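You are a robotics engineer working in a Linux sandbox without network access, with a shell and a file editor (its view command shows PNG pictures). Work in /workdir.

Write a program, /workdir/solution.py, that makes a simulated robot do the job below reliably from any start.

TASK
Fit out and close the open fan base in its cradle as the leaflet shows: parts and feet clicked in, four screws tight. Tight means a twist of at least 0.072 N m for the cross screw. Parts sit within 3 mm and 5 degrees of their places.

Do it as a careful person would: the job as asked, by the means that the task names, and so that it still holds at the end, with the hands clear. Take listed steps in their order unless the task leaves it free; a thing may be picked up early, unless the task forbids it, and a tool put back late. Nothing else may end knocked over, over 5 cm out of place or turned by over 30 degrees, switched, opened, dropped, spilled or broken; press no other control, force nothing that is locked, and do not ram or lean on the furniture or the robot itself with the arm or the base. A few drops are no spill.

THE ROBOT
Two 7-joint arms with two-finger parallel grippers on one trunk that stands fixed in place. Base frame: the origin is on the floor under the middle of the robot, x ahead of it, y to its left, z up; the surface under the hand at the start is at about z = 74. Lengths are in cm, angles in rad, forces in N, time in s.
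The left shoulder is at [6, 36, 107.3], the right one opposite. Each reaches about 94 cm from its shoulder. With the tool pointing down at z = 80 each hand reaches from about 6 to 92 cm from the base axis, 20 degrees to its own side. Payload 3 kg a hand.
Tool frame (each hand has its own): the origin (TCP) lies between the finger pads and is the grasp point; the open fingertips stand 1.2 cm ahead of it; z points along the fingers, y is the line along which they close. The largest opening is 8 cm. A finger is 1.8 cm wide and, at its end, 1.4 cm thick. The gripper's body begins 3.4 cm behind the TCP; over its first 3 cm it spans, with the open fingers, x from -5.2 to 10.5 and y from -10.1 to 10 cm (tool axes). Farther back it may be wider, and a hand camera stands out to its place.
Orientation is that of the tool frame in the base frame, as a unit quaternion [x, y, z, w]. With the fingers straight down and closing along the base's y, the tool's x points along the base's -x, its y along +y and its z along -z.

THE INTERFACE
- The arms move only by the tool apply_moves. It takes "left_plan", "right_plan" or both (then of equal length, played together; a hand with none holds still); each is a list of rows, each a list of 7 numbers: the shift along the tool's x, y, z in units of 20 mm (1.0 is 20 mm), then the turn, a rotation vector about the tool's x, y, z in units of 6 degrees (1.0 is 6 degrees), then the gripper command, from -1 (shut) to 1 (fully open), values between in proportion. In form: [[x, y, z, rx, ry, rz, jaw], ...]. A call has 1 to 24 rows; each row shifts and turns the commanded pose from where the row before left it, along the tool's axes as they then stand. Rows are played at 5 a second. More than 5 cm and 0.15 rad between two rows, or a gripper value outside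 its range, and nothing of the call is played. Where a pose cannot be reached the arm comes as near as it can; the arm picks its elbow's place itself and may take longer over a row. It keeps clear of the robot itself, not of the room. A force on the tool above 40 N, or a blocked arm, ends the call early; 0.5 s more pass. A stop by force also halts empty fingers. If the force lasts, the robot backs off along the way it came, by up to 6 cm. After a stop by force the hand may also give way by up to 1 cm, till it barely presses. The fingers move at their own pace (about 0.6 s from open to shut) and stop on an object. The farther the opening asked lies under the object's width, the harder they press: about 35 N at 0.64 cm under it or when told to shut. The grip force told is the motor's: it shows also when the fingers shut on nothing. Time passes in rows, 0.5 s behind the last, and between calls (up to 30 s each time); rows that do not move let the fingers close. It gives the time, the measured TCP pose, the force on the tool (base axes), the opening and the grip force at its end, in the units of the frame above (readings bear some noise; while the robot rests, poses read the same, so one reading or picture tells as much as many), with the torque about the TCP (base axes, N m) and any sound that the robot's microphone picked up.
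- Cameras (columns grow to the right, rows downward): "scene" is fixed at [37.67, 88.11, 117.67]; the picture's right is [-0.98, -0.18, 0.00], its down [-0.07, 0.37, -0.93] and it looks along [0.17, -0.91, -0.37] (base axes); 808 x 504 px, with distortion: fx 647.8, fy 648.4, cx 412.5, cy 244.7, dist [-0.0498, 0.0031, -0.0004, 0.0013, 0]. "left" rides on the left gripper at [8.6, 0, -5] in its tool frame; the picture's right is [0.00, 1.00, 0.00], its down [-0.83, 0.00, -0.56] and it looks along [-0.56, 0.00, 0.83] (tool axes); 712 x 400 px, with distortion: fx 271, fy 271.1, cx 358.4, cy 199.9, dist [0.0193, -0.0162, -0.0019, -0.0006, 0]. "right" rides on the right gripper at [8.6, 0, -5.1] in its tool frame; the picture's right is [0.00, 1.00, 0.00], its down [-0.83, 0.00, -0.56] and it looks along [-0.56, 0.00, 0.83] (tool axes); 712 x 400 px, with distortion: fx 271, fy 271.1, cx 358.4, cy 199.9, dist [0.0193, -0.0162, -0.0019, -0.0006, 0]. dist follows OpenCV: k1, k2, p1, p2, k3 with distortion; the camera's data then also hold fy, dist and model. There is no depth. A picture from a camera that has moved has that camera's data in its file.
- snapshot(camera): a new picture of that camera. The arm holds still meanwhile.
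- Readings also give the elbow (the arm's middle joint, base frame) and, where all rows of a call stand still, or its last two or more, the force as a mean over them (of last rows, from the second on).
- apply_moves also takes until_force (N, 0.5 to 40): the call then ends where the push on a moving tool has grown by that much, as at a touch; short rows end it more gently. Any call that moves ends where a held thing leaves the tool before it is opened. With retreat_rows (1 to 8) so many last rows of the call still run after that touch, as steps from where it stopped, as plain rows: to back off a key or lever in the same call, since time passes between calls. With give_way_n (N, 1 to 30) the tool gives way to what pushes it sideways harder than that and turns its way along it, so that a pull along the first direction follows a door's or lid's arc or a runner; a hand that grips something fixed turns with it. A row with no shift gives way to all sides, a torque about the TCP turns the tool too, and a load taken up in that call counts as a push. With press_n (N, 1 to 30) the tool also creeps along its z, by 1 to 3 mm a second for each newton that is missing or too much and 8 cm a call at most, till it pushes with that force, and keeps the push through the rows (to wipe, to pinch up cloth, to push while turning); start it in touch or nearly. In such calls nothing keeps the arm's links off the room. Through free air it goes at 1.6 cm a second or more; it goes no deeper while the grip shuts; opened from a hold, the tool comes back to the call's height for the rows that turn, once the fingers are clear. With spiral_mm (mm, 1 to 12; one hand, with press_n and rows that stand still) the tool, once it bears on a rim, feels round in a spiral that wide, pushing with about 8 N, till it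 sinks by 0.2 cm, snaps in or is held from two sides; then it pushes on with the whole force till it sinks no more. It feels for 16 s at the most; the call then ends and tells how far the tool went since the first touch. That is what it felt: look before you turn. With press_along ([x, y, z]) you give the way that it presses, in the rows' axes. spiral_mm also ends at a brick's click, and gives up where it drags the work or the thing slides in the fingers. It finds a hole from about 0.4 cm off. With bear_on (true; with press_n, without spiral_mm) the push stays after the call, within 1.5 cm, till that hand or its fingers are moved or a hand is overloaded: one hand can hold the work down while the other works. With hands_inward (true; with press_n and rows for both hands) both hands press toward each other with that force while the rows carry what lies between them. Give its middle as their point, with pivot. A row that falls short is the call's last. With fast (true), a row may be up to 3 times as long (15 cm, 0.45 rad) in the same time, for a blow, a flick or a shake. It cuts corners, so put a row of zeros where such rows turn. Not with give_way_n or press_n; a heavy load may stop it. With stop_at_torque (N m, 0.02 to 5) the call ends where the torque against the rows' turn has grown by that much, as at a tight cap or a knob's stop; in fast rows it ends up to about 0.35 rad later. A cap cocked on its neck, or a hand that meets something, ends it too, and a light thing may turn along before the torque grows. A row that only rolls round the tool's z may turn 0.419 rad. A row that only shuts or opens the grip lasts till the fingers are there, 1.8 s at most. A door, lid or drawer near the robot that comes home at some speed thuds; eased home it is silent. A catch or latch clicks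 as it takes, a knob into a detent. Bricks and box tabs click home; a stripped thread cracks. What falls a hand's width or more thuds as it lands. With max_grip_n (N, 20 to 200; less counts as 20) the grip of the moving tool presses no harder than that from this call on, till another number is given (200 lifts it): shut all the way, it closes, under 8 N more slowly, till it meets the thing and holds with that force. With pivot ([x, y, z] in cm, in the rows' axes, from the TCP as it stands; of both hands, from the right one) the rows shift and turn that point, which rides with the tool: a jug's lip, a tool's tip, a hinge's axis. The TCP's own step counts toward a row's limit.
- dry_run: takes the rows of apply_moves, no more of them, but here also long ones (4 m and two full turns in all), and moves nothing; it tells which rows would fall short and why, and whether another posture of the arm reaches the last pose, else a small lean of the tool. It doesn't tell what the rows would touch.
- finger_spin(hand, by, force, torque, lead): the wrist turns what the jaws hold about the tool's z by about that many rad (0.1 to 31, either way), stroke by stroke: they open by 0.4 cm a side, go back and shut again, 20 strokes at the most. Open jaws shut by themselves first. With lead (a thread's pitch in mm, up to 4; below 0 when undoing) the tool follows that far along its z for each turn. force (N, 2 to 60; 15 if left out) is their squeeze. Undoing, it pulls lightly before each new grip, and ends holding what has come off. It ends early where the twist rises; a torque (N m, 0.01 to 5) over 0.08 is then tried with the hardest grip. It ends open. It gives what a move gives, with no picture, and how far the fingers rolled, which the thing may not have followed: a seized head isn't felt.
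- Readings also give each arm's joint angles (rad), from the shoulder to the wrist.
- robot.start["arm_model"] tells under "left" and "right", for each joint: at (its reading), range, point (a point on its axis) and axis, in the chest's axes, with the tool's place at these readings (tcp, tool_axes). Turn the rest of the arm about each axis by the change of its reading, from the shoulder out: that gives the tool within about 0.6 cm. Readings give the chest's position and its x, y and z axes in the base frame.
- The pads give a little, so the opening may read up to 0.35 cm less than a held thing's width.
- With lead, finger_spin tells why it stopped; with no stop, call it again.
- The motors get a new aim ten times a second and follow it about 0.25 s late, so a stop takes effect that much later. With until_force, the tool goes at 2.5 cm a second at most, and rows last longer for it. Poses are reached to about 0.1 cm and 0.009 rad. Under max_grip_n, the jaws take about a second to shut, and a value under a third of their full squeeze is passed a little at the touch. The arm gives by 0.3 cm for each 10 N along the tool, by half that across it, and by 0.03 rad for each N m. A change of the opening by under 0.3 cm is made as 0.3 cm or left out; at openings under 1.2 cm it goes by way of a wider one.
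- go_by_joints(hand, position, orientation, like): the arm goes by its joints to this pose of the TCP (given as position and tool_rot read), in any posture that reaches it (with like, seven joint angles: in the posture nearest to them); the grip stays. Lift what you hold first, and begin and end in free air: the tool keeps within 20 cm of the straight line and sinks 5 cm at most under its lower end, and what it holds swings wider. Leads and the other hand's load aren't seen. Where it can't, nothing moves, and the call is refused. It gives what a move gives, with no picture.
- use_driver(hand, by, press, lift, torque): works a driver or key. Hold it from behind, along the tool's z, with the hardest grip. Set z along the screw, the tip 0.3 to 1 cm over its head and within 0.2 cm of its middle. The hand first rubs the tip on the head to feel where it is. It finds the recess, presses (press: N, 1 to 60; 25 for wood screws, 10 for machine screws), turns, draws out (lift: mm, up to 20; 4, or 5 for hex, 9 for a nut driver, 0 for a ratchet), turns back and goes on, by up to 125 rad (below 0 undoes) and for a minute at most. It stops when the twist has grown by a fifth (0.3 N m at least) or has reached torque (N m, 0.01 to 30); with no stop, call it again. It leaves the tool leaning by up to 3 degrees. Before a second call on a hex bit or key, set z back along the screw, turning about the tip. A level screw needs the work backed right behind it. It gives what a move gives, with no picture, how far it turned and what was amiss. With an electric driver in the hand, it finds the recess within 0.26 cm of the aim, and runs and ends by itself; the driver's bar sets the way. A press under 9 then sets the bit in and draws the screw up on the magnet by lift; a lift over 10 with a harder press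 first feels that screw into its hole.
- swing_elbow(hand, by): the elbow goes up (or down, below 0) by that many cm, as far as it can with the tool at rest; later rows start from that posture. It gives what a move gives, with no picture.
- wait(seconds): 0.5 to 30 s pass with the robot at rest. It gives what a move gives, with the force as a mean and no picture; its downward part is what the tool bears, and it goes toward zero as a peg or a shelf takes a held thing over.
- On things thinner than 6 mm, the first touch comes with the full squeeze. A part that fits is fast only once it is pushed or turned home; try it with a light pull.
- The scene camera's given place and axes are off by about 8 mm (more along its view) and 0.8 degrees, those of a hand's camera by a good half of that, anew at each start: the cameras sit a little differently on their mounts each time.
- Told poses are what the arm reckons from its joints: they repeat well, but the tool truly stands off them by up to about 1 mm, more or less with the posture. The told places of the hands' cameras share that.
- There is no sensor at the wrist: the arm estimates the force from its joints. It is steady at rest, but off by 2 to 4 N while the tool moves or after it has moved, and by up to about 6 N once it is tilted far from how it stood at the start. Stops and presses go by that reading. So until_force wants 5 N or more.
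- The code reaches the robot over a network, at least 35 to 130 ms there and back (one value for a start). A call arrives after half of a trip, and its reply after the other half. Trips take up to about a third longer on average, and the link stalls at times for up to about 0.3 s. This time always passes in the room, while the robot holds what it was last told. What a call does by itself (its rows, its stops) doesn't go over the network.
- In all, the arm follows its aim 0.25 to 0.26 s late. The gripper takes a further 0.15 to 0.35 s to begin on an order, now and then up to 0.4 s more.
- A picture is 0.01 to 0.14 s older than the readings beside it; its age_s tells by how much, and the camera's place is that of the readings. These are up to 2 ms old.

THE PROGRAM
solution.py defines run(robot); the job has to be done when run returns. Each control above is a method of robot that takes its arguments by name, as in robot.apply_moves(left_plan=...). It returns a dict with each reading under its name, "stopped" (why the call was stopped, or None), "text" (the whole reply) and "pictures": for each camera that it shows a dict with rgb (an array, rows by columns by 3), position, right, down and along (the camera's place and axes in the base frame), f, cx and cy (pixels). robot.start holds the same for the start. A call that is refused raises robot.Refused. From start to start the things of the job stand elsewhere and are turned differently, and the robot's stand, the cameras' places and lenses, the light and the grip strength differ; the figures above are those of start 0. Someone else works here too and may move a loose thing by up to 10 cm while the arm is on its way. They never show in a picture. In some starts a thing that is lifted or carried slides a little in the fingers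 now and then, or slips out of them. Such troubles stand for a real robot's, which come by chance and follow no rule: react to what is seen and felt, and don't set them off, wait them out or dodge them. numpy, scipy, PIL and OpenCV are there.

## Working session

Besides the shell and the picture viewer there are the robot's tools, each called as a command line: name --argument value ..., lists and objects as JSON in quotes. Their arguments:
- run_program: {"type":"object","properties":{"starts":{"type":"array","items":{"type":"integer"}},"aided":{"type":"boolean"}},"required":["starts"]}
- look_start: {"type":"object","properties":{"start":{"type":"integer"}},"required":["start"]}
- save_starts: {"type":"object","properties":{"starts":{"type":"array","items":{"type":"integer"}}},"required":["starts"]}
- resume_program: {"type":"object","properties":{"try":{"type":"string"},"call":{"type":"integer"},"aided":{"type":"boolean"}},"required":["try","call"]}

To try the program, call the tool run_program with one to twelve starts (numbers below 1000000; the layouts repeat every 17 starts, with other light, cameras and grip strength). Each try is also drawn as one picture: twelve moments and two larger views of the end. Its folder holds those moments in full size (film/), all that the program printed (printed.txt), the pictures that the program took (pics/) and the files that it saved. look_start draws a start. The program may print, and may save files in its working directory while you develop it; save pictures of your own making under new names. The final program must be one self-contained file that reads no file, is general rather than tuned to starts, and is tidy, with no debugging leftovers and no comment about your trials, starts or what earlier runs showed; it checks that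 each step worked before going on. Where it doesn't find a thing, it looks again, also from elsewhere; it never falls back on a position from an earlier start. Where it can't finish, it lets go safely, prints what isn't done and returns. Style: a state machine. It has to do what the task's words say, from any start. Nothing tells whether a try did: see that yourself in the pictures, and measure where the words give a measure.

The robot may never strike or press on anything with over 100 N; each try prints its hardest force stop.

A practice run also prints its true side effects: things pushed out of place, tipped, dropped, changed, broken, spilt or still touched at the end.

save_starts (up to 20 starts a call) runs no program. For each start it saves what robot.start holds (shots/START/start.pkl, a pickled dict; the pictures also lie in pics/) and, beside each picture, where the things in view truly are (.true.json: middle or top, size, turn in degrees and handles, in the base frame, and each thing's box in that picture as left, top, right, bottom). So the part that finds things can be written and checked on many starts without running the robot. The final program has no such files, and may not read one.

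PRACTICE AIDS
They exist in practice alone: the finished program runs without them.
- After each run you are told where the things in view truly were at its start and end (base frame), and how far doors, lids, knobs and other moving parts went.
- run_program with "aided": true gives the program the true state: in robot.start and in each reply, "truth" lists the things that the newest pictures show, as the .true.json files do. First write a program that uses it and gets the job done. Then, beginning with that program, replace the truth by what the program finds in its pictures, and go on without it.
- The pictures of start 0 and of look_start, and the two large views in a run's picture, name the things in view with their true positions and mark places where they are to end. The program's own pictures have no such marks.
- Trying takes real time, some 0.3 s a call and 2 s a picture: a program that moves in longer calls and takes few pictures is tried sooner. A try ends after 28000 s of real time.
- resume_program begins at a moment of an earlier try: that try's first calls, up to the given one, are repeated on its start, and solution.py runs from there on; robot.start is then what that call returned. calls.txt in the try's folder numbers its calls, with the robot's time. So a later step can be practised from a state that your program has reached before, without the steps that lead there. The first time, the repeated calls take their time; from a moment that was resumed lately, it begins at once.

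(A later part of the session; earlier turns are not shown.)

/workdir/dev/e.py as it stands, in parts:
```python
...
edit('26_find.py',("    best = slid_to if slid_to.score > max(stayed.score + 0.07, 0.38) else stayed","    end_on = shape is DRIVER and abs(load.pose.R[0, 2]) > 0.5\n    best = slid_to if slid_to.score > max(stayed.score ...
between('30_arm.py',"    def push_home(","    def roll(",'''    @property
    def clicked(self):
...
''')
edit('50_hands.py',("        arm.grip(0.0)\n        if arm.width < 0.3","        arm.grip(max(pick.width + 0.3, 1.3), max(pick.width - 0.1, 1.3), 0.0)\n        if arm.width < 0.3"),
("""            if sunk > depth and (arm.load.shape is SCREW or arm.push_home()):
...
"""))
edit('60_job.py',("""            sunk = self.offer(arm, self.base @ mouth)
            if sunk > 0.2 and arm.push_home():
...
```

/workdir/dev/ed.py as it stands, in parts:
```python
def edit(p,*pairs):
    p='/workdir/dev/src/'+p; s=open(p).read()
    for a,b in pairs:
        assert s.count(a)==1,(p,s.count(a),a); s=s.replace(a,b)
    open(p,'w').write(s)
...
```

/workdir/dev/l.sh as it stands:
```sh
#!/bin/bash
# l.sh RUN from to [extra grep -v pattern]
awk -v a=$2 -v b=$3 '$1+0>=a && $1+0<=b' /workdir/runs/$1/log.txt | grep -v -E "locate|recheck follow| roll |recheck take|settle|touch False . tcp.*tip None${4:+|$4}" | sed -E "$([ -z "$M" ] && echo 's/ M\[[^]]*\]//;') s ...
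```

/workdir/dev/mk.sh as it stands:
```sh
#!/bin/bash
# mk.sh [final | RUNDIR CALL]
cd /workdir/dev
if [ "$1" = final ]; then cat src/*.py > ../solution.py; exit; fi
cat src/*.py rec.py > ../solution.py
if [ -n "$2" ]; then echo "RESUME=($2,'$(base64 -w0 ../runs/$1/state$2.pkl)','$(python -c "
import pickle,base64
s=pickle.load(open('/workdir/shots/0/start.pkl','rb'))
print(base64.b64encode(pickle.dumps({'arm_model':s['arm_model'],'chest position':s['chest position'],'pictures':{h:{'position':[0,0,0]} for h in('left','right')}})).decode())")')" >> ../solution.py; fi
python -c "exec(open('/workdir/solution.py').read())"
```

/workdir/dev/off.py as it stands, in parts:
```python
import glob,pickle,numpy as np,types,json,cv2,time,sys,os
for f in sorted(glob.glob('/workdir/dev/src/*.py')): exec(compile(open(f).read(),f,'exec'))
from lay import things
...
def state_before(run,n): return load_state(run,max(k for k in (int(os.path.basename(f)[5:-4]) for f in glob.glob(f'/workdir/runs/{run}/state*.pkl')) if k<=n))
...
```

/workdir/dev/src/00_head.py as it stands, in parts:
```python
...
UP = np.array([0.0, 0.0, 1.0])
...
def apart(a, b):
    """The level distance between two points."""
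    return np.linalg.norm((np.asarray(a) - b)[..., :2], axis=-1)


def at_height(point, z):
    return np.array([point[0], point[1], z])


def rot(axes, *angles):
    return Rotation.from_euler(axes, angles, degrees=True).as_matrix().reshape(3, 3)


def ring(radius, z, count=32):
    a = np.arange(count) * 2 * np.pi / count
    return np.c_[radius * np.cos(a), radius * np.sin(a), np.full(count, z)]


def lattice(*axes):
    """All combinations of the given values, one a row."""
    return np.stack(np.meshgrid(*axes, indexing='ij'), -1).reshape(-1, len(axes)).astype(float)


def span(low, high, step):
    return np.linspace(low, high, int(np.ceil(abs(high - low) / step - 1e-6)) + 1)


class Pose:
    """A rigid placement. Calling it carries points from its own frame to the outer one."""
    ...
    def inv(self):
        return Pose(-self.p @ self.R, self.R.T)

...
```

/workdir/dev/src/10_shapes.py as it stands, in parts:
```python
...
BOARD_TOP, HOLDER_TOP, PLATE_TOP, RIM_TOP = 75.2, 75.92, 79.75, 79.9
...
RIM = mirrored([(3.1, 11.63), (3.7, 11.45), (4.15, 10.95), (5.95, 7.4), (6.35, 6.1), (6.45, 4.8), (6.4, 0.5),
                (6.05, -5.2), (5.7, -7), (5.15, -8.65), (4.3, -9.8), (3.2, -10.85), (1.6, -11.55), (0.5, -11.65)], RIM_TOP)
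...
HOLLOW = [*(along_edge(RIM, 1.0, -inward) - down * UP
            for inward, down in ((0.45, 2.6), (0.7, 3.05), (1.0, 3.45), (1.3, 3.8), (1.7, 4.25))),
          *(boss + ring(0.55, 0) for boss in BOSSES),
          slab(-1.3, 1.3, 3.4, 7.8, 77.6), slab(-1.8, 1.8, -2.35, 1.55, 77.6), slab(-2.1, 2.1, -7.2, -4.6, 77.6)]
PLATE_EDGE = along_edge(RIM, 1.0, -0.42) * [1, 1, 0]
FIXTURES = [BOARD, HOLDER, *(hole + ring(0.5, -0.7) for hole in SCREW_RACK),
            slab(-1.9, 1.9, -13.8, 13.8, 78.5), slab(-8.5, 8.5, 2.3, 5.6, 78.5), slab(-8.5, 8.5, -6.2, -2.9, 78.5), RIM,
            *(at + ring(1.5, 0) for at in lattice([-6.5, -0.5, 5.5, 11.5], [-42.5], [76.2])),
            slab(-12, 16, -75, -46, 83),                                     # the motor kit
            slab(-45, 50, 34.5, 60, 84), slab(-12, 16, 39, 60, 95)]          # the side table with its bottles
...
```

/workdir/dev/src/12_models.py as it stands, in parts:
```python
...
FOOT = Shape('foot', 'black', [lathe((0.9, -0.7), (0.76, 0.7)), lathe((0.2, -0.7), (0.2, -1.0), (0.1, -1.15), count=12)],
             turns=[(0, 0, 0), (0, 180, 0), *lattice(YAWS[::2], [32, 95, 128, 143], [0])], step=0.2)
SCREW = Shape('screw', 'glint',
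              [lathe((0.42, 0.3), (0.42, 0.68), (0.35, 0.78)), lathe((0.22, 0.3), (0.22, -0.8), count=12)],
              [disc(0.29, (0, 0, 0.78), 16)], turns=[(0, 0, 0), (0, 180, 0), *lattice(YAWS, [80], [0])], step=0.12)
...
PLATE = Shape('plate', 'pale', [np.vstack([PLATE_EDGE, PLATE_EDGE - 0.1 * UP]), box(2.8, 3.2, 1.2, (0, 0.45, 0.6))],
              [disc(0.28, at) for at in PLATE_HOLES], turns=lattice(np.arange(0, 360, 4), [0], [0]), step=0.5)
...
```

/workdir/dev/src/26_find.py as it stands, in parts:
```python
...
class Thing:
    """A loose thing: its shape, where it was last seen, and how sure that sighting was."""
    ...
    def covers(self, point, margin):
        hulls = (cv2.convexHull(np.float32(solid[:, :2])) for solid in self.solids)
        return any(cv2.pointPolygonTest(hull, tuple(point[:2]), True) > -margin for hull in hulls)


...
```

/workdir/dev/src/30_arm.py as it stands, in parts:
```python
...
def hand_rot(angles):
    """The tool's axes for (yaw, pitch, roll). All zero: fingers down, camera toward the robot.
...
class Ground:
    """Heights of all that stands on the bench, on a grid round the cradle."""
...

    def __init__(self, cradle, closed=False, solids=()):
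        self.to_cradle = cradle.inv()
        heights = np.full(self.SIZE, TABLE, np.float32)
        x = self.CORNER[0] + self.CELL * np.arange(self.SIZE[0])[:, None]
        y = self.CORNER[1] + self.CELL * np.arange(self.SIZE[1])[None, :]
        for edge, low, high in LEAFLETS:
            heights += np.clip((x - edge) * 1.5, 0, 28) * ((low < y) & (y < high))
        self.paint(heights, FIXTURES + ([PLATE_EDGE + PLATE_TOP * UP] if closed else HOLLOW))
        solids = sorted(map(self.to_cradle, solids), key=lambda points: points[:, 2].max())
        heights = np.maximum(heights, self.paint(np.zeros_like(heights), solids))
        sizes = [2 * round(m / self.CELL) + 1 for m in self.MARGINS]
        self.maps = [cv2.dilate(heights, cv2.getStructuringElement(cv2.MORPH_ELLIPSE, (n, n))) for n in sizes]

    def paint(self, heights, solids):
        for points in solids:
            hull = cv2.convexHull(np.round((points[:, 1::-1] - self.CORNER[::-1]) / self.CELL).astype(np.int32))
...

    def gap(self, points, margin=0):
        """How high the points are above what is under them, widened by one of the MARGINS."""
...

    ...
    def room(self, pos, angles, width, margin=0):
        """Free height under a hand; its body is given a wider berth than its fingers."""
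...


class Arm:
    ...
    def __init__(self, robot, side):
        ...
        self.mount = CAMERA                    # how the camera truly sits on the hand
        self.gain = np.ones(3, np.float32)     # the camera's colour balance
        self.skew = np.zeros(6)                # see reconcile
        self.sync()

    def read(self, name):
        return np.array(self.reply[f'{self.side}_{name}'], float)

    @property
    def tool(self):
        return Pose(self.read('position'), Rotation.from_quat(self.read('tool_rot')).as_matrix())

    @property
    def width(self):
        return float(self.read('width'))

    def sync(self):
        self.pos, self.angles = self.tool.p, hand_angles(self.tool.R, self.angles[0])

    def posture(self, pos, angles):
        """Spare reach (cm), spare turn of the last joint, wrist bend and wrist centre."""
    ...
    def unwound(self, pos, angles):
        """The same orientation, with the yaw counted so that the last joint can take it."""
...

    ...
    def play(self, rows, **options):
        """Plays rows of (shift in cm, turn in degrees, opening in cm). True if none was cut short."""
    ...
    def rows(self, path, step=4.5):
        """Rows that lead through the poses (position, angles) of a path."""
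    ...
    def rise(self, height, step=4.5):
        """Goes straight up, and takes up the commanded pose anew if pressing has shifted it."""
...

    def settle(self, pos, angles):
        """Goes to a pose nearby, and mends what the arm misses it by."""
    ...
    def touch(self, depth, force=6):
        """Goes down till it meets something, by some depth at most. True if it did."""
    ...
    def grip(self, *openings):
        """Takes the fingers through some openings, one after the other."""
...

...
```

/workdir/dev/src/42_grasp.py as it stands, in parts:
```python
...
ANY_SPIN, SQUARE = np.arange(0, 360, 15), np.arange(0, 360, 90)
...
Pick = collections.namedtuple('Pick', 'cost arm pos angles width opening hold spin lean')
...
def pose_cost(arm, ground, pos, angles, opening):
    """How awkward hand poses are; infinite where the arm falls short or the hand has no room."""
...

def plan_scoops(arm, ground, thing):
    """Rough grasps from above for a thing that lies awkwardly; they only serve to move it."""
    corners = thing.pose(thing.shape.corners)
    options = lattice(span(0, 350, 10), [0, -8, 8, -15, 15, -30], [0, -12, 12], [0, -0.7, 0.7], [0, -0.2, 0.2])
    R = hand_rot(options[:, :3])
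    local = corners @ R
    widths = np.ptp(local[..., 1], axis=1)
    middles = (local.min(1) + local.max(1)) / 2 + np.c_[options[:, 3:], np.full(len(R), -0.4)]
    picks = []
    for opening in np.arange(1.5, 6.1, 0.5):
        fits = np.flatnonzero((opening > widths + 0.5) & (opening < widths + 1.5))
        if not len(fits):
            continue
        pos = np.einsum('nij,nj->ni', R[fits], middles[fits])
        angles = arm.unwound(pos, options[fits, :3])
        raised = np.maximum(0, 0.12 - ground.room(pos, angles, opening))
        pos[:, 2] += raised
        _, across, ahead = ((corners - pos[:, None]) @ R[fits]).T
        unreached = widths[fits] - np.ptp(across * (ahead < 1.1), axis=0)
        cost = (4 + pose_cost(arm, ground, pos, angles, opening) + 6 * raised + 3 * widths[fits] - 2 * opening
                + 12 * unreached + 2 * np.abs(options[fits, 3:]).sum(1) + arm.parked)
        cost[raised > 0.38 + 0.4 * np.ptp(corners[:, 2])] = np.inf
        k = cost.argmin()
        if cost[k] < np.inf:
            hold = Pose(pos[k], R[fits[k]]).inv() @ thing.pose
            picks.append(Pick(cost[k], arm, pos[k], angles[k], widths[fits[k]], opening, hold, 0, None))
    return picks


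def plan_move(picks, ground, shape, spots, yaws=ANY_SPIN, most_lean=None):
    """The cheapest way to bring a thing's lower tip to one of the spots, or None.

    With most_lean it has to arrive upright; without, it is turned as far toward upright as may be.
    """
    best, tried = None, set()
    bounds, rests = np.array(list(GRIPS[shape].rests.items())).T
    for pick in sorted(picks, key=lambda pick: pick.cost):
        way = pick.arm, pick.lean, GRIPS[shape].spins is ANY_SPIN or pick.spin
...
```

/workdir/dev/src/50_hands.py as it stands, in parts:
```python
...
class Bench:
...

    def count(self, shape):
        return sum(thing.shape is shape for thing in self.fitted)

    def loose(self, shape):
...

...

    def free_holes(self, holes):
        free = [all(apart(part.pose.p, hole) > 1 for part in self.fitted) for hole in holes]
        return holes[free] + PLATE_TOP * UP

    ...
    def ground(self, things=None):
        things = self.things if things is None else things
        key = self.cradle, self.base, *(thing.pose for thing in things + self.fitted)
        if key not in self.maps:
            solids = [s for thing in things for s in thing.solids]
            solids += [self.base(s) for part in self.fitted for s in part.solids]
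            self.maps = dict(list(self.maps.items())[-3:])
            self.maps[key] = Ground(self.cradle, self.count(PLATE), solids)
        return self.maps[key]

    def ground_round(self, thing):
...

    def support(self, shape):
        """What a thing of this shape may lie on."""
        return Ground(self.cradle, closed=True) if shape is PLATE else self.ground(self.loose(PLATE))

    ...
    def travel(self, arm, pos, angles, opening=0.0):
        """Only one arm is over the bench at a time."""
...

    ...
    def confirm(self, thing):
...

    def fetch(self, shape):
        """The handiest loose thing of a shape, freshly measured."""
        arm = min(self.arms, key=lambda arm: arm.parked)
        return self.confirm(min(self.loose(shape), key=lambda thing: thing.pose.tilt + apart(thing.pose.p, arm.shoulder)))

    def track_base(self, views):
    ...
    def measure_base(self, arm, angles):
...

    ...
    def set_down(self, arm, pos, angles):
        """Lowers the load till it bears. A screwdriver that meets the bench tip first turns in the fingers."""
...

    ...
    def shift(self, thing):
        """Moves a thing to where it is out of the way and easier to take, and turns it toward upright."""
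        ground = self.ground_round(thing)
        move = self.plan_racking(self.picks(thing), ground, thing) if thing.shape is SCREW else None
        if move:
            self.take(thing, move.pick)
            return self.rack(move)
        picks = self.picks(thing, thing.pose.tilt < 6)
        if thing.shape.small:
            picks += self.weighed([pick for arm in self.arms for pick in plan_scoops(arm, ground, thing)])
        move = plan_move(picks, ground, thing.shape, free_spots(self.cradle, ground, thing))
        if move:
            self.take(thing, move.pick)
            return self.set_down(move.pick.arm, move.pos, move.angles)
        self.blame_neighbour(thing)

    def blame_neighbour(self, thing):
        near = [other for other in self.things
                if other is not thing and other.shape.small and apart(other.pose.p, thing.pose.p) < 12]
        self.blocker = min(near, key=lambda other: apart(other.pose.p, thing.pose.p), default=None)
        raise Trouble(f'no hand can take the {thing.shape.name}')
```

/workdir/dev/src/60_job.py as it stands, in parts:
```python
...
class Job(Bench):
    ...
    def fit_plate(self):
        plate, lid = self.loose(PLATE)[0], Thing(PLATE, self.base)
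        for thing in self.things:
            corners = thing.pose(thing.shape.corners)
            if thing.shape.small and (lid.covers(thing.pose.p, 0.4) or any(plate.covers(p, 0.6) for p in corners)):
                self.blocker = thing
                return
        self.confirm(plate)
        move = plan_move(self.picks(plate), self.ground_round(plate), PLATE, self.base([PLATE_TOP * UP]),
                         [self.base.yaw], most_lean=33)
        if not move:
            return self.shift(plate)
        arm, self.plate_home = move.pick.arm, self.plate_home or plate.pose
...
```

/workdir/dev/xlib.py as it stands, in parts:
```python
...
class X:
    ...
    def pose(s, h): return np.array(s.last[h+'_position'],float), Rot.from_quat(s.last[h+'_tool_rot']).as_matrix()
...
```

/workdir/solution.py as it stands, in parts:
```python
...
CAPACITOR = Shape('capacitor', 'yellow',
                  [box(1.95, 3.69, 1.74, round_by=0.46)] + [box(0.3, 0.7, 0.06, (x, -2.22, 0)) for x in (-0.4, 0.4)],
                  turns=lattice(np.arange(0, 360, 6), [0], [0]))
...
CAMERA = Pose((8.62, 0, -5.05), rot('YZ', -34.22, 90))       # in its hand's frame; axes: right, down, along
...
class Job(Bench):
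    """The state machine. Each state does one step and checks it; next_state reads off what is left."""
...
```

```bash
cd /workdir/dev; cp -r src /tmp/src_before_hollow; python - <<'E'
import sys; sys.path.insert(0,'/workdir/dev'); from ed import *
edit('30_arm.py',("    def __init__(self, cradle, closed=False, solids=()):","    def __init__(self, cradle, open_base=None, solids=()):"),
("""        self.paint(heights, FIXTURES + ([PLATE_EDGE + PLATE_TOP * UP] if closed else HOLLOW))
""","""        inside = map(self.to_cradle @ open_base, [RIM, *HOLLOW]) if open_base else [PLATE_EDGE + PLATE_TOP * UP]
        self.paint(heights, [*FIXTURES, *inside])
"""))
edit('50_hands.py',("Ground(self.cradle, self.count(PLATE), solids)","Ground(self.cradle, None if self.count(PLATE) else self.base, solids)"),
("Ground(self.cradle, closed=True) if","Ground(self.cradle) if"),
('''and turns it toward upright."""
        ground = self.ground_round(thing)
''','''and turns it toward upright."""
        if self.in_hollow(thing):
            self.measure_base(self.busy_arm, np.zeros(3))
        ground = self.ground_round(thing)
'''),
('''    def count(self, shape):''','''    @property
    def busy_arm(self):
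        return min(self.arms, key=lambda arm: arm.parked)

    def count(self, shape):'''),
('''    def free_holes(self, holes):''','''    def in_hollow(self, thing):
        return thing.shape.small and not self.count(PLATE) and Thing(PLATE, self.base).covers(thing.pose.p, 0.4)

    def free_holes(self, holes):'''),
('''        arm = min(self.arms, key=lambda arm: arm.parked)
        return self.confirm(min(self.loose(shape), key=lambda thing: thing.pose.tilt + apart(thing.pose.p, arm.shoulder)))
''','''        shoulder = self.busy_arm.shoulder
        return self.confirm(min(self.loose(shape), key=lambda thing: thing.pose.tilt + apart(thing.pose.p, shoulder)))
'''))
edit('60_job.py',("        plate, lid = self.loose(PLATE)[0], Thing(PLATE, self.base)\n","        plate = self.loose(PLATE)[0]\n"),
("            if thing.shape.small and (lid.covers(thing.pose.p, 0.4) or any(plate.covers(p, 0.6) for p in corners)):","            if self.in_hollow(thing) or (thing.shape.small and any(plate.covers(p, 0.6) for p in corners)):"))
s=open('src/42_grasp.py').read(); a=s.index('def plan_scoops'); b=s.index('def plan_move')
open('/tmp/old_scoops.py','w').write(s[a:b])
new='''def plan_scoops(arm, ground, thing):
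    """Rough grasps from above for a thing that lies awkwardly; they only serve to move it."""
    corners = thing.pose(thing.shape.corners)
    turns = lattice(span(0, 355, 5), [0, -8, 8, -15, 15, -30], [0, -6, 6, -12, 12])
    offsets = lattice([0, -0.5, 0.5, -1.0, 1.0], [0, -0.2, 0.2], [-0.4])
    R = hand_rot(turns)
    local = corners @ R
    widths, middles = np.ptp(local[..., 1], axis=1), (local.min(1) + local.max(1)) / 2
    picks = []
    for opening in np.arange(1.5, 6.1, 0.25):
        i, j = lattice(np.flatnonzero((opening > widths + 0.4) & (opening < widths + 1.4)), range(len(offsets))).T.astype(int)
        if not len(i):
            continue
        pos = np.einsum('nij,nj->ni', R[i], middles[i] + offsets[j])
        raised = np.maximum(0, 0.12 - ground.room(pos, turns[i], opening))
        deep = raised < 0.38 + 0.4 * np.ptp(corners[:, 2])
        if not deep.any():
            continue
        i, j, raised, pos = i[deep], j[deep], raised[deep], pos[deep] + raised[deep, None] * UP
        angles = arm.unwound(pos, turns[i])
        _, across, ahead = ((corners - pos[:, None]) @ R[i]).T
        unreached = widths[i] - np.ptp(across * (ahead < 1.1), axis=0)
        cost = (4 + pose_cost(arm, ground, pos, angles, opening) + 6 * raised + 3 * widths[i] - 2 * opening
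                + 12 * unreached + 2 * np.abs(offsets[j, :2]).sum(1) + arm.parked)
        k = cost.argmin()
        if cost[k] < np.inf:
            hold = Pose(pos[k], R[i[k]]).inv() @ thing.pose
            picks.append(Pick(cost[k], arm, pos[k], angles[k], widths[i[k]], opening, hold, 0, None))
    return picks


'''
open('/tmp/new_scoops.py','w').write(new)
E
grep -n "def lattice" -A6 src/00_head.py; grep -n "def span" -A5 src/00_head.py; grep -n "def covers" -B3 -A8 src/*.py
cat > t94.py <<'E'
from off import *
import off
old=off.plan_scoops; exec(open('/tmp/new_scoops.py').read(),off.__dict__); new=off.plan_scoops
def best(f,J,t):
    t0=time.process_time(); P=f(J.arms[1],J.ground_round(t),t); dt=time.process_time()-t0
    if not P: return 'none %.1fs'%dt
    p=min(P,key=lambda p:p.cost); return '%.1f z%.2f %s open %.2f w %.2f hold %s %.1fs'%(p.cost,p.pos[2],p.angles.round(),p.opening,p.width,p.hold.p,dt)
for run,n in (('046_start86',127),('046_start86',177),('046_start86',184),('046_start86',191),('040_start15',9999),('039_start0',9999)):
    K=state_before(run,n)
    for t in K.things:
        if K.in_hollow(t):
            print(run,t.shape.name,best(old,K,t),'|',best(new,K,t))
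            t.pose=t.pose@Pose(R=rot('Z',180)); print('   flipped',best(new,K,t))
E
ulimit -v 3000000; timeout 550 python t94.py
```

```text
55:def lattice(*axes):
56-    """All combinations of the given values, one a row."""
57-    return np.stack(np.meshgrid(*axes, indexing='ij'), -1).reshape(-1, len(axes)).astype(float)
58-
59-
60-def span(low, high, step):
61-    return np.linspace(low, high, int(np.ceil(abs(high - low) / step - 1e-6)) + 1)
60:def span(low, high, step):
61-    return np.linspace(low, high, int(np.ceil(abs(high - low) / step - 1e-6)) + 1)
62-
63-
64-class Pose:
65-    """A rigid placement. Calling it carries points from its own frame to the outer one."""
src/26_find.py-14-    def solids(self):
src/26_find.py-15-        return [self.pose(piece) for piece in self.shape.pieces]
src/26_find.py-16-
src/26_find.py:17:    def covers(self, point, margin):
src/26_find.py-18-        hulls = (cv2.convexHull(np.float32(solid[:, :2])) for solid in self.solids)
src/26_find.py-19-        return any(cv2.pointPolygonTest(hull, tuple(point[:2]), True) > -margin for hull in hulls)
src/26_find.py-20-
src/26_find.py-21-
src/26_find.py-22-def likeliest(things):
src/26_find.py-23-    return max(things, key=lambda thing: thing.score)
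src/26_find.py-24-
src/26_find.py-25-
046_start86 capacitor none 0.6s | 21.1 z78.08 [75. -8. -6.] open 5.50 w 4.52 hold [-1.13  0.43  1.35] 1.5s
   flipped 17.9 z77.77 [80.  0.  0.] open 5.25 w 4.45 hold [-1.   -0.35  1.23] 1.4s
046_start86 capacitor none 0.6s | 30.9 z78.26 [ 80. -15.  -6.] open 5.00 w 4.53 hold [-1.27  0.26  1.4 ] 1.5s
   flipped 17.6 z77.77 [80.  0.  0.] open 5.00 w 4.47 hold [-1.   -0.35  1.21] 1.4s
046_start86 capacitor none 0.6s | 30.3 z78.10 [80. -8. -6.] open 5.00 w 4.54 hold [-1.13  0.26  1.35] 1.5s
   flipped 17.9 z77.77 [85.  0.  0.] open 5.00 w 4.47 hold [-1.   -0.55  1.18] 1.5s
046_start86 capacitor none 0.7s | 30.7 z78.10 [80. -8. -6.] open 5.00 w 4.52 hold [-1.16  0.26  1.51] 1.7s
   flipped 16.0 z77.53 [75. -8.  0.] open 5.00 w 4.42 hold [-1.08 -0.32  0.97] 1.7s
040_start15 capacitor none 0.6s | none 1.4s
   flipped 18.2 z77.63 [80.  8.  0.] open 5.00 w 4.45 hold [-0.89 -0.56  1.22] 1.4s
039_start0 terminal block 12.5 z77.50 [  0. -15.   0.] open 5.00 w 3.57 hold [-0.23  0.    0.88] 0.6s | 12.9 z77.53 [180.  -8.   0.] open 4.75 w 3.57 hold [ 0.02 -0.    0.96] 1.6s
   flipped 12.9 z77.53 [180.  -8.   0.] open 4.75 w 3.57 hold [ 0.02 -0.    0.96] 1.5s
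```

```bash
cd /workdir/dev; python - <<'E'
s=open('src/42_grasp.py').read(); a=s.index('def plan_scoops'); b=s.index('def plan_move')
new=open('/tmp/new_scoops.py').read().replace("[0, -0.5, 0.5, -1.0, 1.0]","[0, -0.35, 0.35, -0.7, 0.7, -1.0, 1.0]").replace('''        i, j = lattice(np.flatnonzero((opening > widths + 0.4) & (opening < widths + 1.4)), range(len(offsets))).T.astype(int)
        if not len(i):
            continue
''','''        fits = np.flatnonzero((opening > widths + 0.4) & (opening < widths + 1.4))
        if not len(fits):
            continue
        i, j = lattice(fits, range(len(offsets))).T.astype(int)
''')
open('src/42_grasp.py','w').write(s[:a]+new+s[b:])
E
cd ..; dev/mk.sh 046_start86 120; cat >> solution.py <<'E'
_ns=Job.next_step; Job.next_step=lambda s:(None,None) if s.count(CAPACITOR) else _ns(s)
E
python -c "exec(open('/workdir/solution.py').read())"
```

```text
(no output)
```

resume_program --try "046_start86" --call 120 --aided true

```text
start 86: the program ran to its end; ended at 370 s after 73 calls; force stops 0; side effects: none; picture: runs/048_start86/film.png
truly, at the start (base frame, cm): hanger plate middle [76.7, -7.1, 74.6], turned -91.0 degrees; run capacitor middle [67.0, 9.9, 74.9], turned -90.0 degrees; speed switch middle [49.8, 14.7, 75.0], turned -2.0 degrees; terminal block middle [44.1, 6.5, 74.9], turned -25.0 degrees; cross screw middle [49.3, -1.3, 74.8], turned 40.0 degrees; cross screw middle [73.3, -26.0, 74.8], turned 65.0 degrees; cross screw middle [81.1, -5.2, 74.9], turned 117.0 degrees; cross screw middle [77.9, -0.8, 74.9], turned -123.0 degrees; rubber foot middle [71.2, -14.5, 75.0], turned -143.0 degrees; rubber foot middle [49.1, -18.1, 74.9], turned 90.0 degrees; rubber foot middle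 [43.9, -27.0, 75.0], turned -114.0 degrees; solder tube middle [61.0, 32.4, 87.2], turned -90.0 degrees; fuse tube middle [61.0, 39.2, 86.2], turned -90.0 degrees; red screwdriver middle [62.1, -39.3, 75.5], turned 13.0 degrees; open fan base middle [59.0, -9.0, 77.5], turned -90.0 degrees; round capacitor middle [61.0, 46.0, 86.9], turned -90.0 degrees
truly, at the end (base frame, cm): hanger plate middle [76.7, -7.1, 74.6], turned -91.0 degrees; run capacitor middle [59.1, -3.6, 77.9], turned -92.0 degrees; speed switch middle [49.8, 14.7, 75.0], turned -2.0 degrees; terminal block middle [44.1, 6.5, 74.9], turned -25.0 degrees; cross screw middle [49.3, -1.3, 74.8], turned 40.0 degrees; cross screw middle [73.3, -26.0, 74.8], turned 65.0 degrees; cross screw middle [81.1, -5.2, 74.9], turned 117.0 degrees; cross screw middle [77.9, -0.8, 74.9], turned -123.0 degrees; rubber foot middle [71.2, -14.5, 75.0], turned -143.0 degrees; rubber foot middle [49.1, -18.1, 74.9], turned 90.0 degrees; rubber foot middle [43.9, -27.0, 75.0], turned -114.0 degrees; round capacitor middle [61.0, 46.0, 86.9], turned -90.0 degrees; fuse tube middle [61.0, 39.2, 86.2], turned -90.0 degrees; solder tube middle [61.0, 32.4, 87.2], turned -90.0 degrees; felt ring middle [52.5, -51.5, 74.7], turned -90.0 degrees; studded end shield middle [55.0, -62.0, 78.1], turned -84.0 degrees
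Not done: the switch is not in; the terminal block is not in; the plate is not in; a screw is out, not tight; a screw is out, not tight; a screw is out, not tight; a screw is out, not tight; a foot is not in; a foot is not in; a foot is not in
END 1 ['out', 'out', 'out', 'out'] t 369
```

```bash
cd /workdir; dev/l.sh 048_start86 100 300 | head -60; grep -n "STATE\|TROUBLE" runs/040_start15/log.txt | cut -c1-120 | head -20;  grep -n "STATE\|TROUBLE" runs/039_start0/log.txt | cut -c1-120 | tail -24; grep -n "mount\|skew" runs/040_start15/solution.py | head -20
```

```text
120 STATE fit_part cpu 1
126 inspect capacitor True [59.74 -0.33 76.5] r[86.6 -86.9 -2.2] tilt 87
126 plan fit_part None
130 base [128, 130] 4 [58.98 -9.] 0.1
130 plan shift l cost 32.9 lean None spin 0 pick [59.76 -1.3 78.08] [-105. 8. 6.] open 5.5 hold [1.14 -0.43 1.39] -> [37.9 -3.1 74.] [-180. 8. 0.] tilt 88
137 took capacitor 3.70 [1.2 -0.43 1.77] z[-95.9 9.6]
139 touch True l tcp [36.05 -3.67 77.07] tip [37.85 -3.09 75.13] F[-1.5 0.4 4.1] w3.70
141 STATE fit_part cpu 8
147 inspect capacitor True [37.18 -3.54 75.02] r[22.1 88. 16.1] tilt 88
147 plan fit_part None
147 plan shift l cost 8.1 lean 39 spin 0 pick [37.61 -3.5 75.75] [6. -49. 1.] open 6.0 hold [-0.27 0. 0.81] -> [37.9 -3.1 74.] [-150. 18. 0.] tilt 21
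157 took capacitor 4.44 [-0.26 0. 0.7] z[-39. 0.]
160 touch True l tcp [38.13 -3.02 75.85] tip [38. -3.09 74.46] F[-0.2 -1. 3.1] w4.42
162 STATE fit_part cpu 31
168 inspect capacitor True [37.79 -3.57 74.89] r[-150.2 0. 0.] tilt 0
168 plan fit_part l cost 5.5 lean 0 spin 270 pick [37.79 -3.57 76.24] [-240. -0. 0.] open 3.1 hold [0. 0. 1.35] -> [59. -3.4 77.] [-90. 0. 0.] tilt 0
172 base [170, 172] 5 [58.92 -8.92] -2.2
179 took capacitor 1.92 [-0.03 0. 1.25] z[0. 0.]
181 recheck <genexpr> [181] capacitor 0.87 d [0.03 0.02 0.] [0.06 0.02 -1.25] r[90. -0. 0.]
181 recheck <genexpr> [181] capacitor 0.85 d [0.15 0.01 0.] [0.14 0.01 -1.35] r[90. 0. 0.]
181 load 0.87 [-0.03 0. 1.25] z[0. 0.] -> [-0.06 0.02 1.25] z[0.1 -0.1] 
186 touch True l tcp [59.06 -3.24 79.26] tip [59.08 -3.3 77.14] F[-0.1 -1. 2.2] w1.92
186 offer [59.14 -3.32 77.8] sunk 0.66
187 ! ['heard: snap'] None
187 press None l tcp [59.14 -3.32 79.11] tip [59.17 -3.38 76.99] F[-4.7 4.2 25.] w1.92
188 press None l tcp [59.11 -3.27 79.11] tip [59.13 -3.33 76.99] F[0.7 -2.4 3.8] w1.92
191 elbow [28.79, 22.99, 126.7]
193 elbow [-6.7, 35.41, 137.41]
193 END ['capacitor'] ['out', 'out', 'out', 'out']
1:0 t0 STATE find_cradle cpu 1
2:2 t0 STATE search cpu 1
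22:57 t102 STATE fit_part cpu 28
34:83 t145 TROUBLE dropped capacitor ['r tcp [56.38  2.5  85.54] tip [56.39  2.52 83.41] F[-0.4  0.   0.8] M[-0.03  0.03
35:85 t147 STATE search cpu 30
39:104 t177 STATE fit_part cpu 34
44:110 t184 TROUBLE no hand can take the capacitor ['r tcp [60.51 -2.35 81.28] tip None F[ 1.1  2.  -0.2] M[-0.22  0.09 
45:111 t189 STATE fit_part cpu 38
50:117 t194 TROUBLE no hand can take the capacitor ['r tcp [60.28 -2.49 81.17] tip None F[ 1.2  0.1 -0.4] M[0.05 0.2  0.
51:118 t198 STATE fit_part cpu 41
56:124 t204 TROUBLE no hand can take the capacitor ['r tcp [60.38 -2.35 81.34] tip None F[1.6 1.2 2.6] M[-0.18  0.13  0.
57:125 t223 STATE fit_part cpu 60
62:131 t228 TROUBLE no hand can take the capacitor ['r tcp [60.37 -2.43 81.18] tip None F[ 1.9 -0.2 -0.4] M[0.02 0.21 0.
63:132 t233 STATE fit_part cpu 64
68:138 t238 TROUBLE no hand can take the capacitor ['r tcp [60.38 -2.34 81.28] tip None F[-0.1  0.3  0. ] M[0.01 0.   0.
1:0 t0 STATE find_cradle cpu 1
2:2 t0 STATE search cpu 1
22:57 t100 STATE fit_part cpu 27
40:89 t151 STATE fit_part cpu 29
52:114 t188 TROUBLE dropped switch ['r tcp [54.34 10.98 85.65] tip [54.35 11.   83.4 ] F[-0.4  0.  -0.9] M[-0.07  0.06  
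53:116 t190 STATE search cpu 32
57:135 t219 STATE fit_part cpu 55
67:155 t302 STATE fit_part cpu 92
77:175 t361 STATE fit_part cpu 124
95:205 t403 STATE fit_part cpu 127
107:232 t452 TROUBLE dropped terminal block ['l tcp [58.6   5.19 85.5 ] tip [58.89  5.2  82.92] F[-0.2  0.6 -1.2] M[ 0.1
108:234 t454 STATE search cpu 129
123:288 t655 STATE fit_part cpu 300
128:294 t683 TROUBLE no hand can take the terminal block ['l tcp [58.34 14.68 81.79] tip None F[-1.3  0.1 -1. ] M[-0.04 
129:295 t708 STATE make_room cpu 324
145:323 t747 STATE fit_part cpu 331
150:329 t753 TROUBLE no hand can take the terminal block ['l tcp [58.21 14.79 81.66] tip None F[ 0.1 -0.4  0.2] M[ 0.16 
151:330 t777 STATE fit_part cpu 354
156:336 t783 TROUBLE no hand can take the terminal block ['l tcp [58.33 14.64 81.52] tip None F[-2.   0.1 -0.1] M[ 0.25 
157:337 t807 STATE fit_part cpu 378
162:343 t813 TROUBLE no hand can take the terminal block ['l tcp [58.36 14.66 81.69] tip None F[ 0.4  1.1 -0.7] M[0.   0
163:344 t837 STATE fit_part cpu 402
168:350 t842 TROUBLE no hand can take the terminal block ['l tcp [58.27 14.66 81.62] tip None F[-0.6 -0.6 -0.3] M[-0.01 
293:        self.told = Pose(picture['position'] - arm.skew, Rotation.from_matrix(axes).as_matrix())
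311:        return self.told @ self.arm.mount
500:    """Finds how the hand's camera sits on its mount, together with the cradle's and the base's place."""
505:        bosses, mount = find_spots(views, 'boss', base, BOSSES, radius), arm.mount
508:            arm.mount = mount.moved(x[:3], x[3:6])
644:def locate_askew(views, ground, near):
691:        best = likeliest([best, locate_askew(views, ground, near)])
929:        self.mount = Pose()                    # how the camera sits off its told place
931:        self.skew = robot.start['pictures'][side]['position'] - self.tool(CAMERA.p)
1777:                    arm.mount = Pose()
2125:    _LOG.append(dict(n=_N[0],side=self.side,tag=[n for n in names if n not in('g','<listcomp>','look')][:3],reply={k:x for k,x in self.reply.items() if k not in('pictures','text','arm_model','truth')},mount=np.r_[self.mount.p,Rotation.from_matrix(self.mount.R).as_rotvec()],skew=self.skew,told=v.told.p,jaw=self.jaw,
```

```bash
cd /workdir/dev; python - <<'E'
import sys; sys.path.insert(0,'/workdir/dev'); from ed import *
edit('42_grasp.py',('''def plan_move(''','''def plan_drag(arm, ground, thing):
    """How shut fingertips on top of a thing can draw it toward more room: (cost, arm, position, angles, way)."""
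    corners = thing.pose(thing.shape.corners)
    ways = ring(0.7, 0, 24)
    around = thing.pose.p + np.vstack([ring(thing.shape.radius + out, up, 36) for out, up in lattice([0, 1, 2], [0, 2])])
    crowding = (ground.gap(around + ways[:, None]) < 0).mean(1) + (ground.gap(corners + ways[:, None]) < -0.3).mean(1)
    way = ways[crowding.argmin()]
    options = lattice(ANY_SPIN, [0], [0], span(-0.6, 0.6, 0.15), span(-1, 1, 0.2), [-1.2])
    pos = at_height(thing.pose.p, corners[:, 2].max()) + np.einsum('nij,nj->ni', hand_rot(options[:, :3]), options[:, 3:])
    angles = arm.unwound(pos, options[:, :3])
    cost = (pose_cost(arm, ground, pos, angles, 0) + pose_cost(arm, ground, pos + way, angles, 0)
            + 4 * np.abs(options[:, 3:]).sum(1) + np.abs(angles[:, 0] - arm.angles[0]) / 300 + arm.parked)
    k = cost.argmin()
    return cost[k], arm, pos[k], angles[k], way


def plan_move('''))
edit('30_arm.py',('''    @property
    def clicked(self):''','''    def drag(self, way):
        """Goes sideways while it presses lightly on what it touches."""
        self.play(self.rows([(self.pos, self.angles)] * 3 + [(self.pos + way, self.angles)], step=0.1), press_n=6)
        self.sync()

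    @property
    def clicked(self):'''))
edit('50_hands.py',('''            return self.set_down(move.pick.arm, move.pos, move.angles)
        self.blame_neighbour(thing)
''','''            return self.set_down(move.pick.arm, move.pos, move.angles)
        if thing.shape.small:
            self.draw_out(thing, ground)
        self.blame_neighbour(thing)

    def draw_out(self, thing, ground):
        """Slides a thing a little way out of a corner, if the fingertips can get on top of it."""
        cost, arm, pos, angles, way = min((plan_drag(arm, ground, thing) for arm in self.arms), key=lambda plan: plan[0])
        if cost < np.inf:
            self.travel(arm, pos + 3.5 * UP, angles)
            arm.grip(0.0)
            arm.settle(pos + UP, angles)
            if arm.touch(1.5) and arm.pos[2] < pos[2] + 0.3:
                arm.drag(way)
            arm.rise(3.5, step=1.0)
'''))
E
cat > t95.py <<'E'
from off import *
K=state_before('040_start15',9999); c=K.cradle
def show(t,g):
    t0=time.process_time(); r=plan_drag(K.arms[1],g,t); print(t.shape.name,c.inv()(t.pose.p),'cost %.1f'%r[0],c.inv()(r[2]),r[3],r[4],'%.1fs'%(time.process_time()-t0),'scoops',len(plan_scoops(K.arms[1],g,t)))
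t=K.loose(CAPACITOR)[0]; g=Ground(c,c); show(t,g)
for sh,xyz,R in [(SCREW,(9.2,3,74),rot('X',180)),(SCREW,(9.15,4,74),rot('ZX',0,80)),(SCREW,(0,-14.45,74),rot('ZX',90,80)),(SCREW,(2.4,12.5,75.2),rot('ZX',0,80)),(SCREW,(0,2.5,75.65),rot('ZX',90,80)),(SCREW,(1.8,5,75.65),rot('ZX',0,80)),(SCREW,(0,8.6,75.65),rot('ZX',90,80)),
    (FOOT,(7.5,1.3,75.2),rot('ZX',90,95)),(FOOT,(9.6,4,74),rot('ZX',0,95)),(FOOT,(3,12.8,75.2),rot('ZX',0,95)),(CAPACITOR,(3.3,5.9,75.65),rot('Z',90)),(SCREW,(7,0,75.2),rot('ZX',90,80)),(SCREW,(7.5,1.8,75.2),rot('ZX',90,80))]:
    show(Thing(sh,Pose(c([*xyz[:2],xyz[2]-(sh.corners@R[2]).min()]),R)),g)
E
ulimit -v 3000000; timeout 550 python t95.py
```

```text
capacitor [ 1.09  8.79 76.55] cost inf [ 1.69  7.79 78.78] [0. 0. 0.] [ 0.68 -0.18  0.  ] 0.2s scoops 0
screw [ 9.2   3.   74.78] cost 9.4 [ 9.65  3.   76.78] [180.   0.   0.] [0.7 0.  0. ] 0.2s scoops 4
screw [ 9.15  4.   74.36] cost inf [ 9.75  3.   76.09] [0. 0. 0.] [0.7 0.  0. ] 0.2s scoops 4
screw [  0.   -14.45  74.36] cost inf [  0.6  -15.45  76.09] [0. 0. 0.] [-0.  -0.7  0. ] 0.2s scoops 4
screw [ 2.4  12.5  75.56] cost inf [ 3.   11.5  77.29] [0. 0. 0.] [0.68 0.18 0.  ] 0.1s scoops 0
screw [ 0.    2.5  76.01] cost inf [ 0.6   1.5  77.74] [0. 0. 0.] [0.7 0.  0. ] 0.2s scoops 1
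screw [ 1.8   5.   76.01] cost 10.0 [ 2.4   5.   77.74] [180.   0.   0.] [ 0.61 -0.35  0.  ] 0.2s scoops 4
screw [ 0.    8.6  76.01] cost inf [ 0.6   7.6  77.74] [0. 0. 0.] [0.61 0.35 0.  ] 0.2s scoops 1
foot [ 7.5   1.3  76.04] cost 11.4 [ 7.65  0.5  78.19] [180.   0.   0.] [ 0.61 -0.35  0.  ] 0.2s scoops 0
foot [ 9.6   4.   74.84] cost 7.3 [10.05  4.   76.99] [180.   0.   0.] [0.7 0.  0. ] 0.2s scoops 5
foot [ 3.   12.8  76.04] cost 11.5 [ 3.6  13.1  78.19] [90.  0.  0.] [0.68 0.18 0.  ] 0.2s scoops 5
capacitor [ 3.3   5.9  76.52] cost 6.0 [ 3.3   5.9  78.59] [195.   0.   0.] [-0.  -0.7  0. ] 0.2s scoops 7
screw [ 7.    0.   75.56] cost 10.0 [ 7.6  -0.   77.29] [180.   0.   0.] [0.68 0.18 0.  ] 0.2s scoops 0
screw [ 7.5   1.8  75.56] cost inf [ 8.1   0.8  77.29] [0. 0. 0.] [ 0.18 -0.68  0.  ] 0.2s scoops 0
```

```bash
cd /workdir/dev; python - <<'E'
s=open('src/42_grasp.py').read(); a=s.index('def plan_drag'); b=s.index('def plan_move')
new='''def plan_drag(arm, ground, thing):
    """How shut fingertips on top of a thing can draw it toward more room: (cost, arm, position, angles, way)."""
    corners = thing.pose(thing.shape.corners)
    ways = ring(0.7, 0, 24)
    around = thing.pose.p + np.vstack([ring(thing.shape.radius + out, up, 36) for out, up in lattice([0, 1, 2], [0, 2])])
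    crowding = (ground.gap(around + ways[:, None]) < 0).mean(1) + (ground.gap(corners + ways[:, None]) < -0.3).mean(1)
    options = lattice(ANY_SPIN, [0], [0], span(-0.75, 0.75, 0.15), span(-1.2, 1.2, 0.2), [-1.2])
    pos = at_height(thing.pose.p, corners[:, 2].max()) + np.einsum('nij,nj->ni', hand_rot(options[:, :3]), options[:, 3:])
    angles = arm.unwound(pos, options[:, :3])
    cost = (pose_cost(arm, ground, pos, angles, 0) + 4 * np.abs(options[:, 3:]).sum(1)
            + np.abs(angles[:, 0] - arm.angles[0]) / 300 + arm.parked)
    i, j = lattice(np.argsort(cost)[:100], range(len(ways))).T.astype(int)
    cost = cost[i] + pose_cost(arm, ground, pos[i] + ways[j], angles[i], 0) + 100 * crowding[j]
    k = cost.argmin()
    return cost[k], arm, pos[i[k]], angles[i[k]], ways[j[k]]


'''
open('src/42_grasp.py','w').write(s[:a]+new+s[b:])
E
ulimit -v 3000000; timeout 550 python t95.py
```

```text
capacitor [ 1.09  8.79 76.55] cost 47.3 [ 0.94  9.59 78.78] [180.   0.   0.] [-0.68 -0.18  0.  ] 0.2s scoops 0
screw [ 9.2   3.   74.78] cost 27.4 [ 9.65  3.   76.78] [180.   0.   0.] [0.7 0.  0. ] 0.2s scoops 4
screw [ 9.15  4.   74.36] cost 29.5 [ 9.9   4.   76.09] [180.   0.   0.] [0.7 0.  0. ] 0.2s scoops 4
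screw [  0.   -14.45  74.36] cost 34.8 [ -0.   -15.2   76.09] [90.  0.  0.] [-0.  -0.7  0. ] 0.2s scoops 4
screw [ 2.4  12.5  75.56] cost 38.9 [ 3.6  12.8  77.29] [90.  0.  0.] [0.61 0.35 0.  ] 0.2s scoops 0
screw [ 0.    2.5  76.01] cost inf [ 0.75  1.3  77.74] [0. 0. 0.] [0.7 0.  0. ] 0.2s scoops 1
screw [ 1.8   5.   76.01] cost 22.9 [ 2.4   5.   77.74] [180.   0.   0.] [ 0.61 -0.35  0.  ] 0.2s scoops 4
screw [ 0.    8.6  76.01] cost inf [ 0.75  7.4  77.74] [0. 0. 0.] [0.7 0.  0. ] 0.2s scoops 1
foot [ 7.5   1.3  76.04] cost 34.0 [ 7.65  0.5  78.19] [180.   0.   0.] [ 0.61 -0.35  0.  ] 0.2s scoops 0
foot [ 9.6   4.   74.84] cost 24.4 [10.05  4.   76.99] [180.   0.   0.] [0.7 0.  0. ] 0.2s scoops 5
foot [ 3.   12.8  76.04] cost 31.1 [ 3.6  12.8  78.19] [90.  0.  0.] [0.61 0.35 0.  ] 0.2s scoops 5
capacitor [ 3.3   5.9  76.52] cost 53.3 [ 3.3   5.9  78.59] [195.   0.   0.] [-0.  -0.7  0. ] 0.2s scoops 7
screw [ 7.    0.   75.56] cost 28.5 [ 7.6  -0.   77.29] [180.   0.   0.] [0.68 0.18 0.  ] 0.2s scoops 0
screw [ 7.5   1.8  75.56] cost 37.6 [ 7.8   0.6  77.29] [180.   0.   0.] [ 0.18 -0.68  0.  ] 0.2s scoops 0
```

```bash
cd /workdir; cat > dev/conv.py <<'E'
_run=Job.run
def _conv(J):
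    for a in J.arms:
        if np.linalg.norm(a.mount.p)<4: a.mount=CAMERA@a.mount; a.skew=np.r_[a.skew,0,0,0][:6]
    _run(J)
Job.run=_conv
E
dev/mk.sh 040_start15 104; cat dev/conv.py >> solution.py; cat >> solution.py <<'E'
_ns=Job.next_step; Job.next_step=lambda s:(None,None) if s.count(CAPACITOR) else _ns(s)
E
python -c "exec(open('/workdir/solution.py').read())"
```

```text
(no output)
```

resume_program --try "040_start15" --call 104 --aided true

```text
start 15: the program ran to its end; ended at 618 s after 211 calls; force stops 0; side effects: none; picture: runs/049_start15/film.png
truly, at the start (base frame, cm): hanger plate middle [76.8, 4.9, 74.6], turned -92.0 degrees; run capacitor middle [42.2, 4.7, 74.9], turned 173.0 degrees; speed switch middle [51.1, 14.5, 75.0], turned -34.0 degrees; terminal block middle [62.0, 22.3, 74.9], turned 167.0 degrees; cross screw middle [44.1, -0.7, 74.8], turned -25.0 degrees; cross screw middle [76.8, -2.0, 74.9], turned -31.0 degrees; cross screw middle [74.6, -6.8, 74.8], turned -17.0 degrees; cross screw middle [74.9, 4.2, 74.9], turned -115.0 degrees; rubber foot middle [79.0, -19.4, 75.0], turned 171.0 degrees; rubber foot middle [68.9, -17.4, 74.9], turned 117.0 degrees; rubber foot middle [44.3, -19.8, 75.0], turned -96.0 degrees; solder tube middle [61.0, 37.4, 87.2], turned -90.0 degrees; fuse tube middle [61.0, 44.2, 86.2], turned -90.0 degrees; round capacitor middle [61.0, 51.0, 86.9], turned -90.0 degrees; red screwdriver middle [63.3, -35.1, 75.5], turned -13.0 degrees; felt ring middle [52.5, -46.5, 74.7], turned -90.0 degrees
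truly, at the end (base frame, cm): hanger plate middle [76.8, 4.9, 74.6], turned -92.0 degrees; run capacitor middle [60.6, 4.7, 76.5], turned -14.0 degrees; speed switch middle [51.1, 14.5, 75.0], turned -34.0 degrees; terminal block middle [62.0, 22.3, 74.9], turned 167.0 degrees; cross screw middle [44.1, -0.7, 74.8], turned -25.0 degrees; cross screw middle [76.8, -2.0, 74.9], turned -31.0 degrees; cross screw middle [74.6, -6.8, 74.8], turned -17.0 degrees; cross screw middle [74.9, 4.2, 74.9], turned -115.0 degrees; rubber foot middle [79.0, -19.4, 75.0], turned 171.0 degrees; rubber foot middle [68.9, -17.4, 74.9], turned 117.0 degrees; rubber foot middle [44.3, -19.8, 75.0], turned -96.0 degrees; checked towel middle [41.1, 64.5, 83.6], its own corners [[27.1, 46.6, 83.6], [55.0, 46.8, 83.6], [54.4, 82.2, 83.6], [27.4, 82.3, 83.6]], 99% lying open; round capacitor middle [61.0, 51.0, 86.9], turned -90.0 degrees; oil bottle middle [61.0, 57.8, 89.0], turned -90.0 degrees; fuse tube middle [61.0, 44.2, 86.2], turned -90.0 degrees; solder tube middle [61.0, 37.4, 87.2], turned -90.0 degrees
fit_part: no hand can take the capacitor
fit_part: the fingers met something on their way to the capacitor
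fit_part: no hand can take the capacitor
fit_part: no hand can take the capacitor
fit_part: the fingers met something on their way to the capacitor
fit_part: no hand can take the capacitor
fit_part: the fingers met something on their way to the capacitor
fit_part: the fingers met something on their way to the capacitor
Not done: the capacitor is not in; the switch is not in; the terminal block is not in; the plate is not in; a foot is not in; a foot is not in; a foot is not in
END 0 ['tight', 'tight', 'tight', 'tight'] t 617
```

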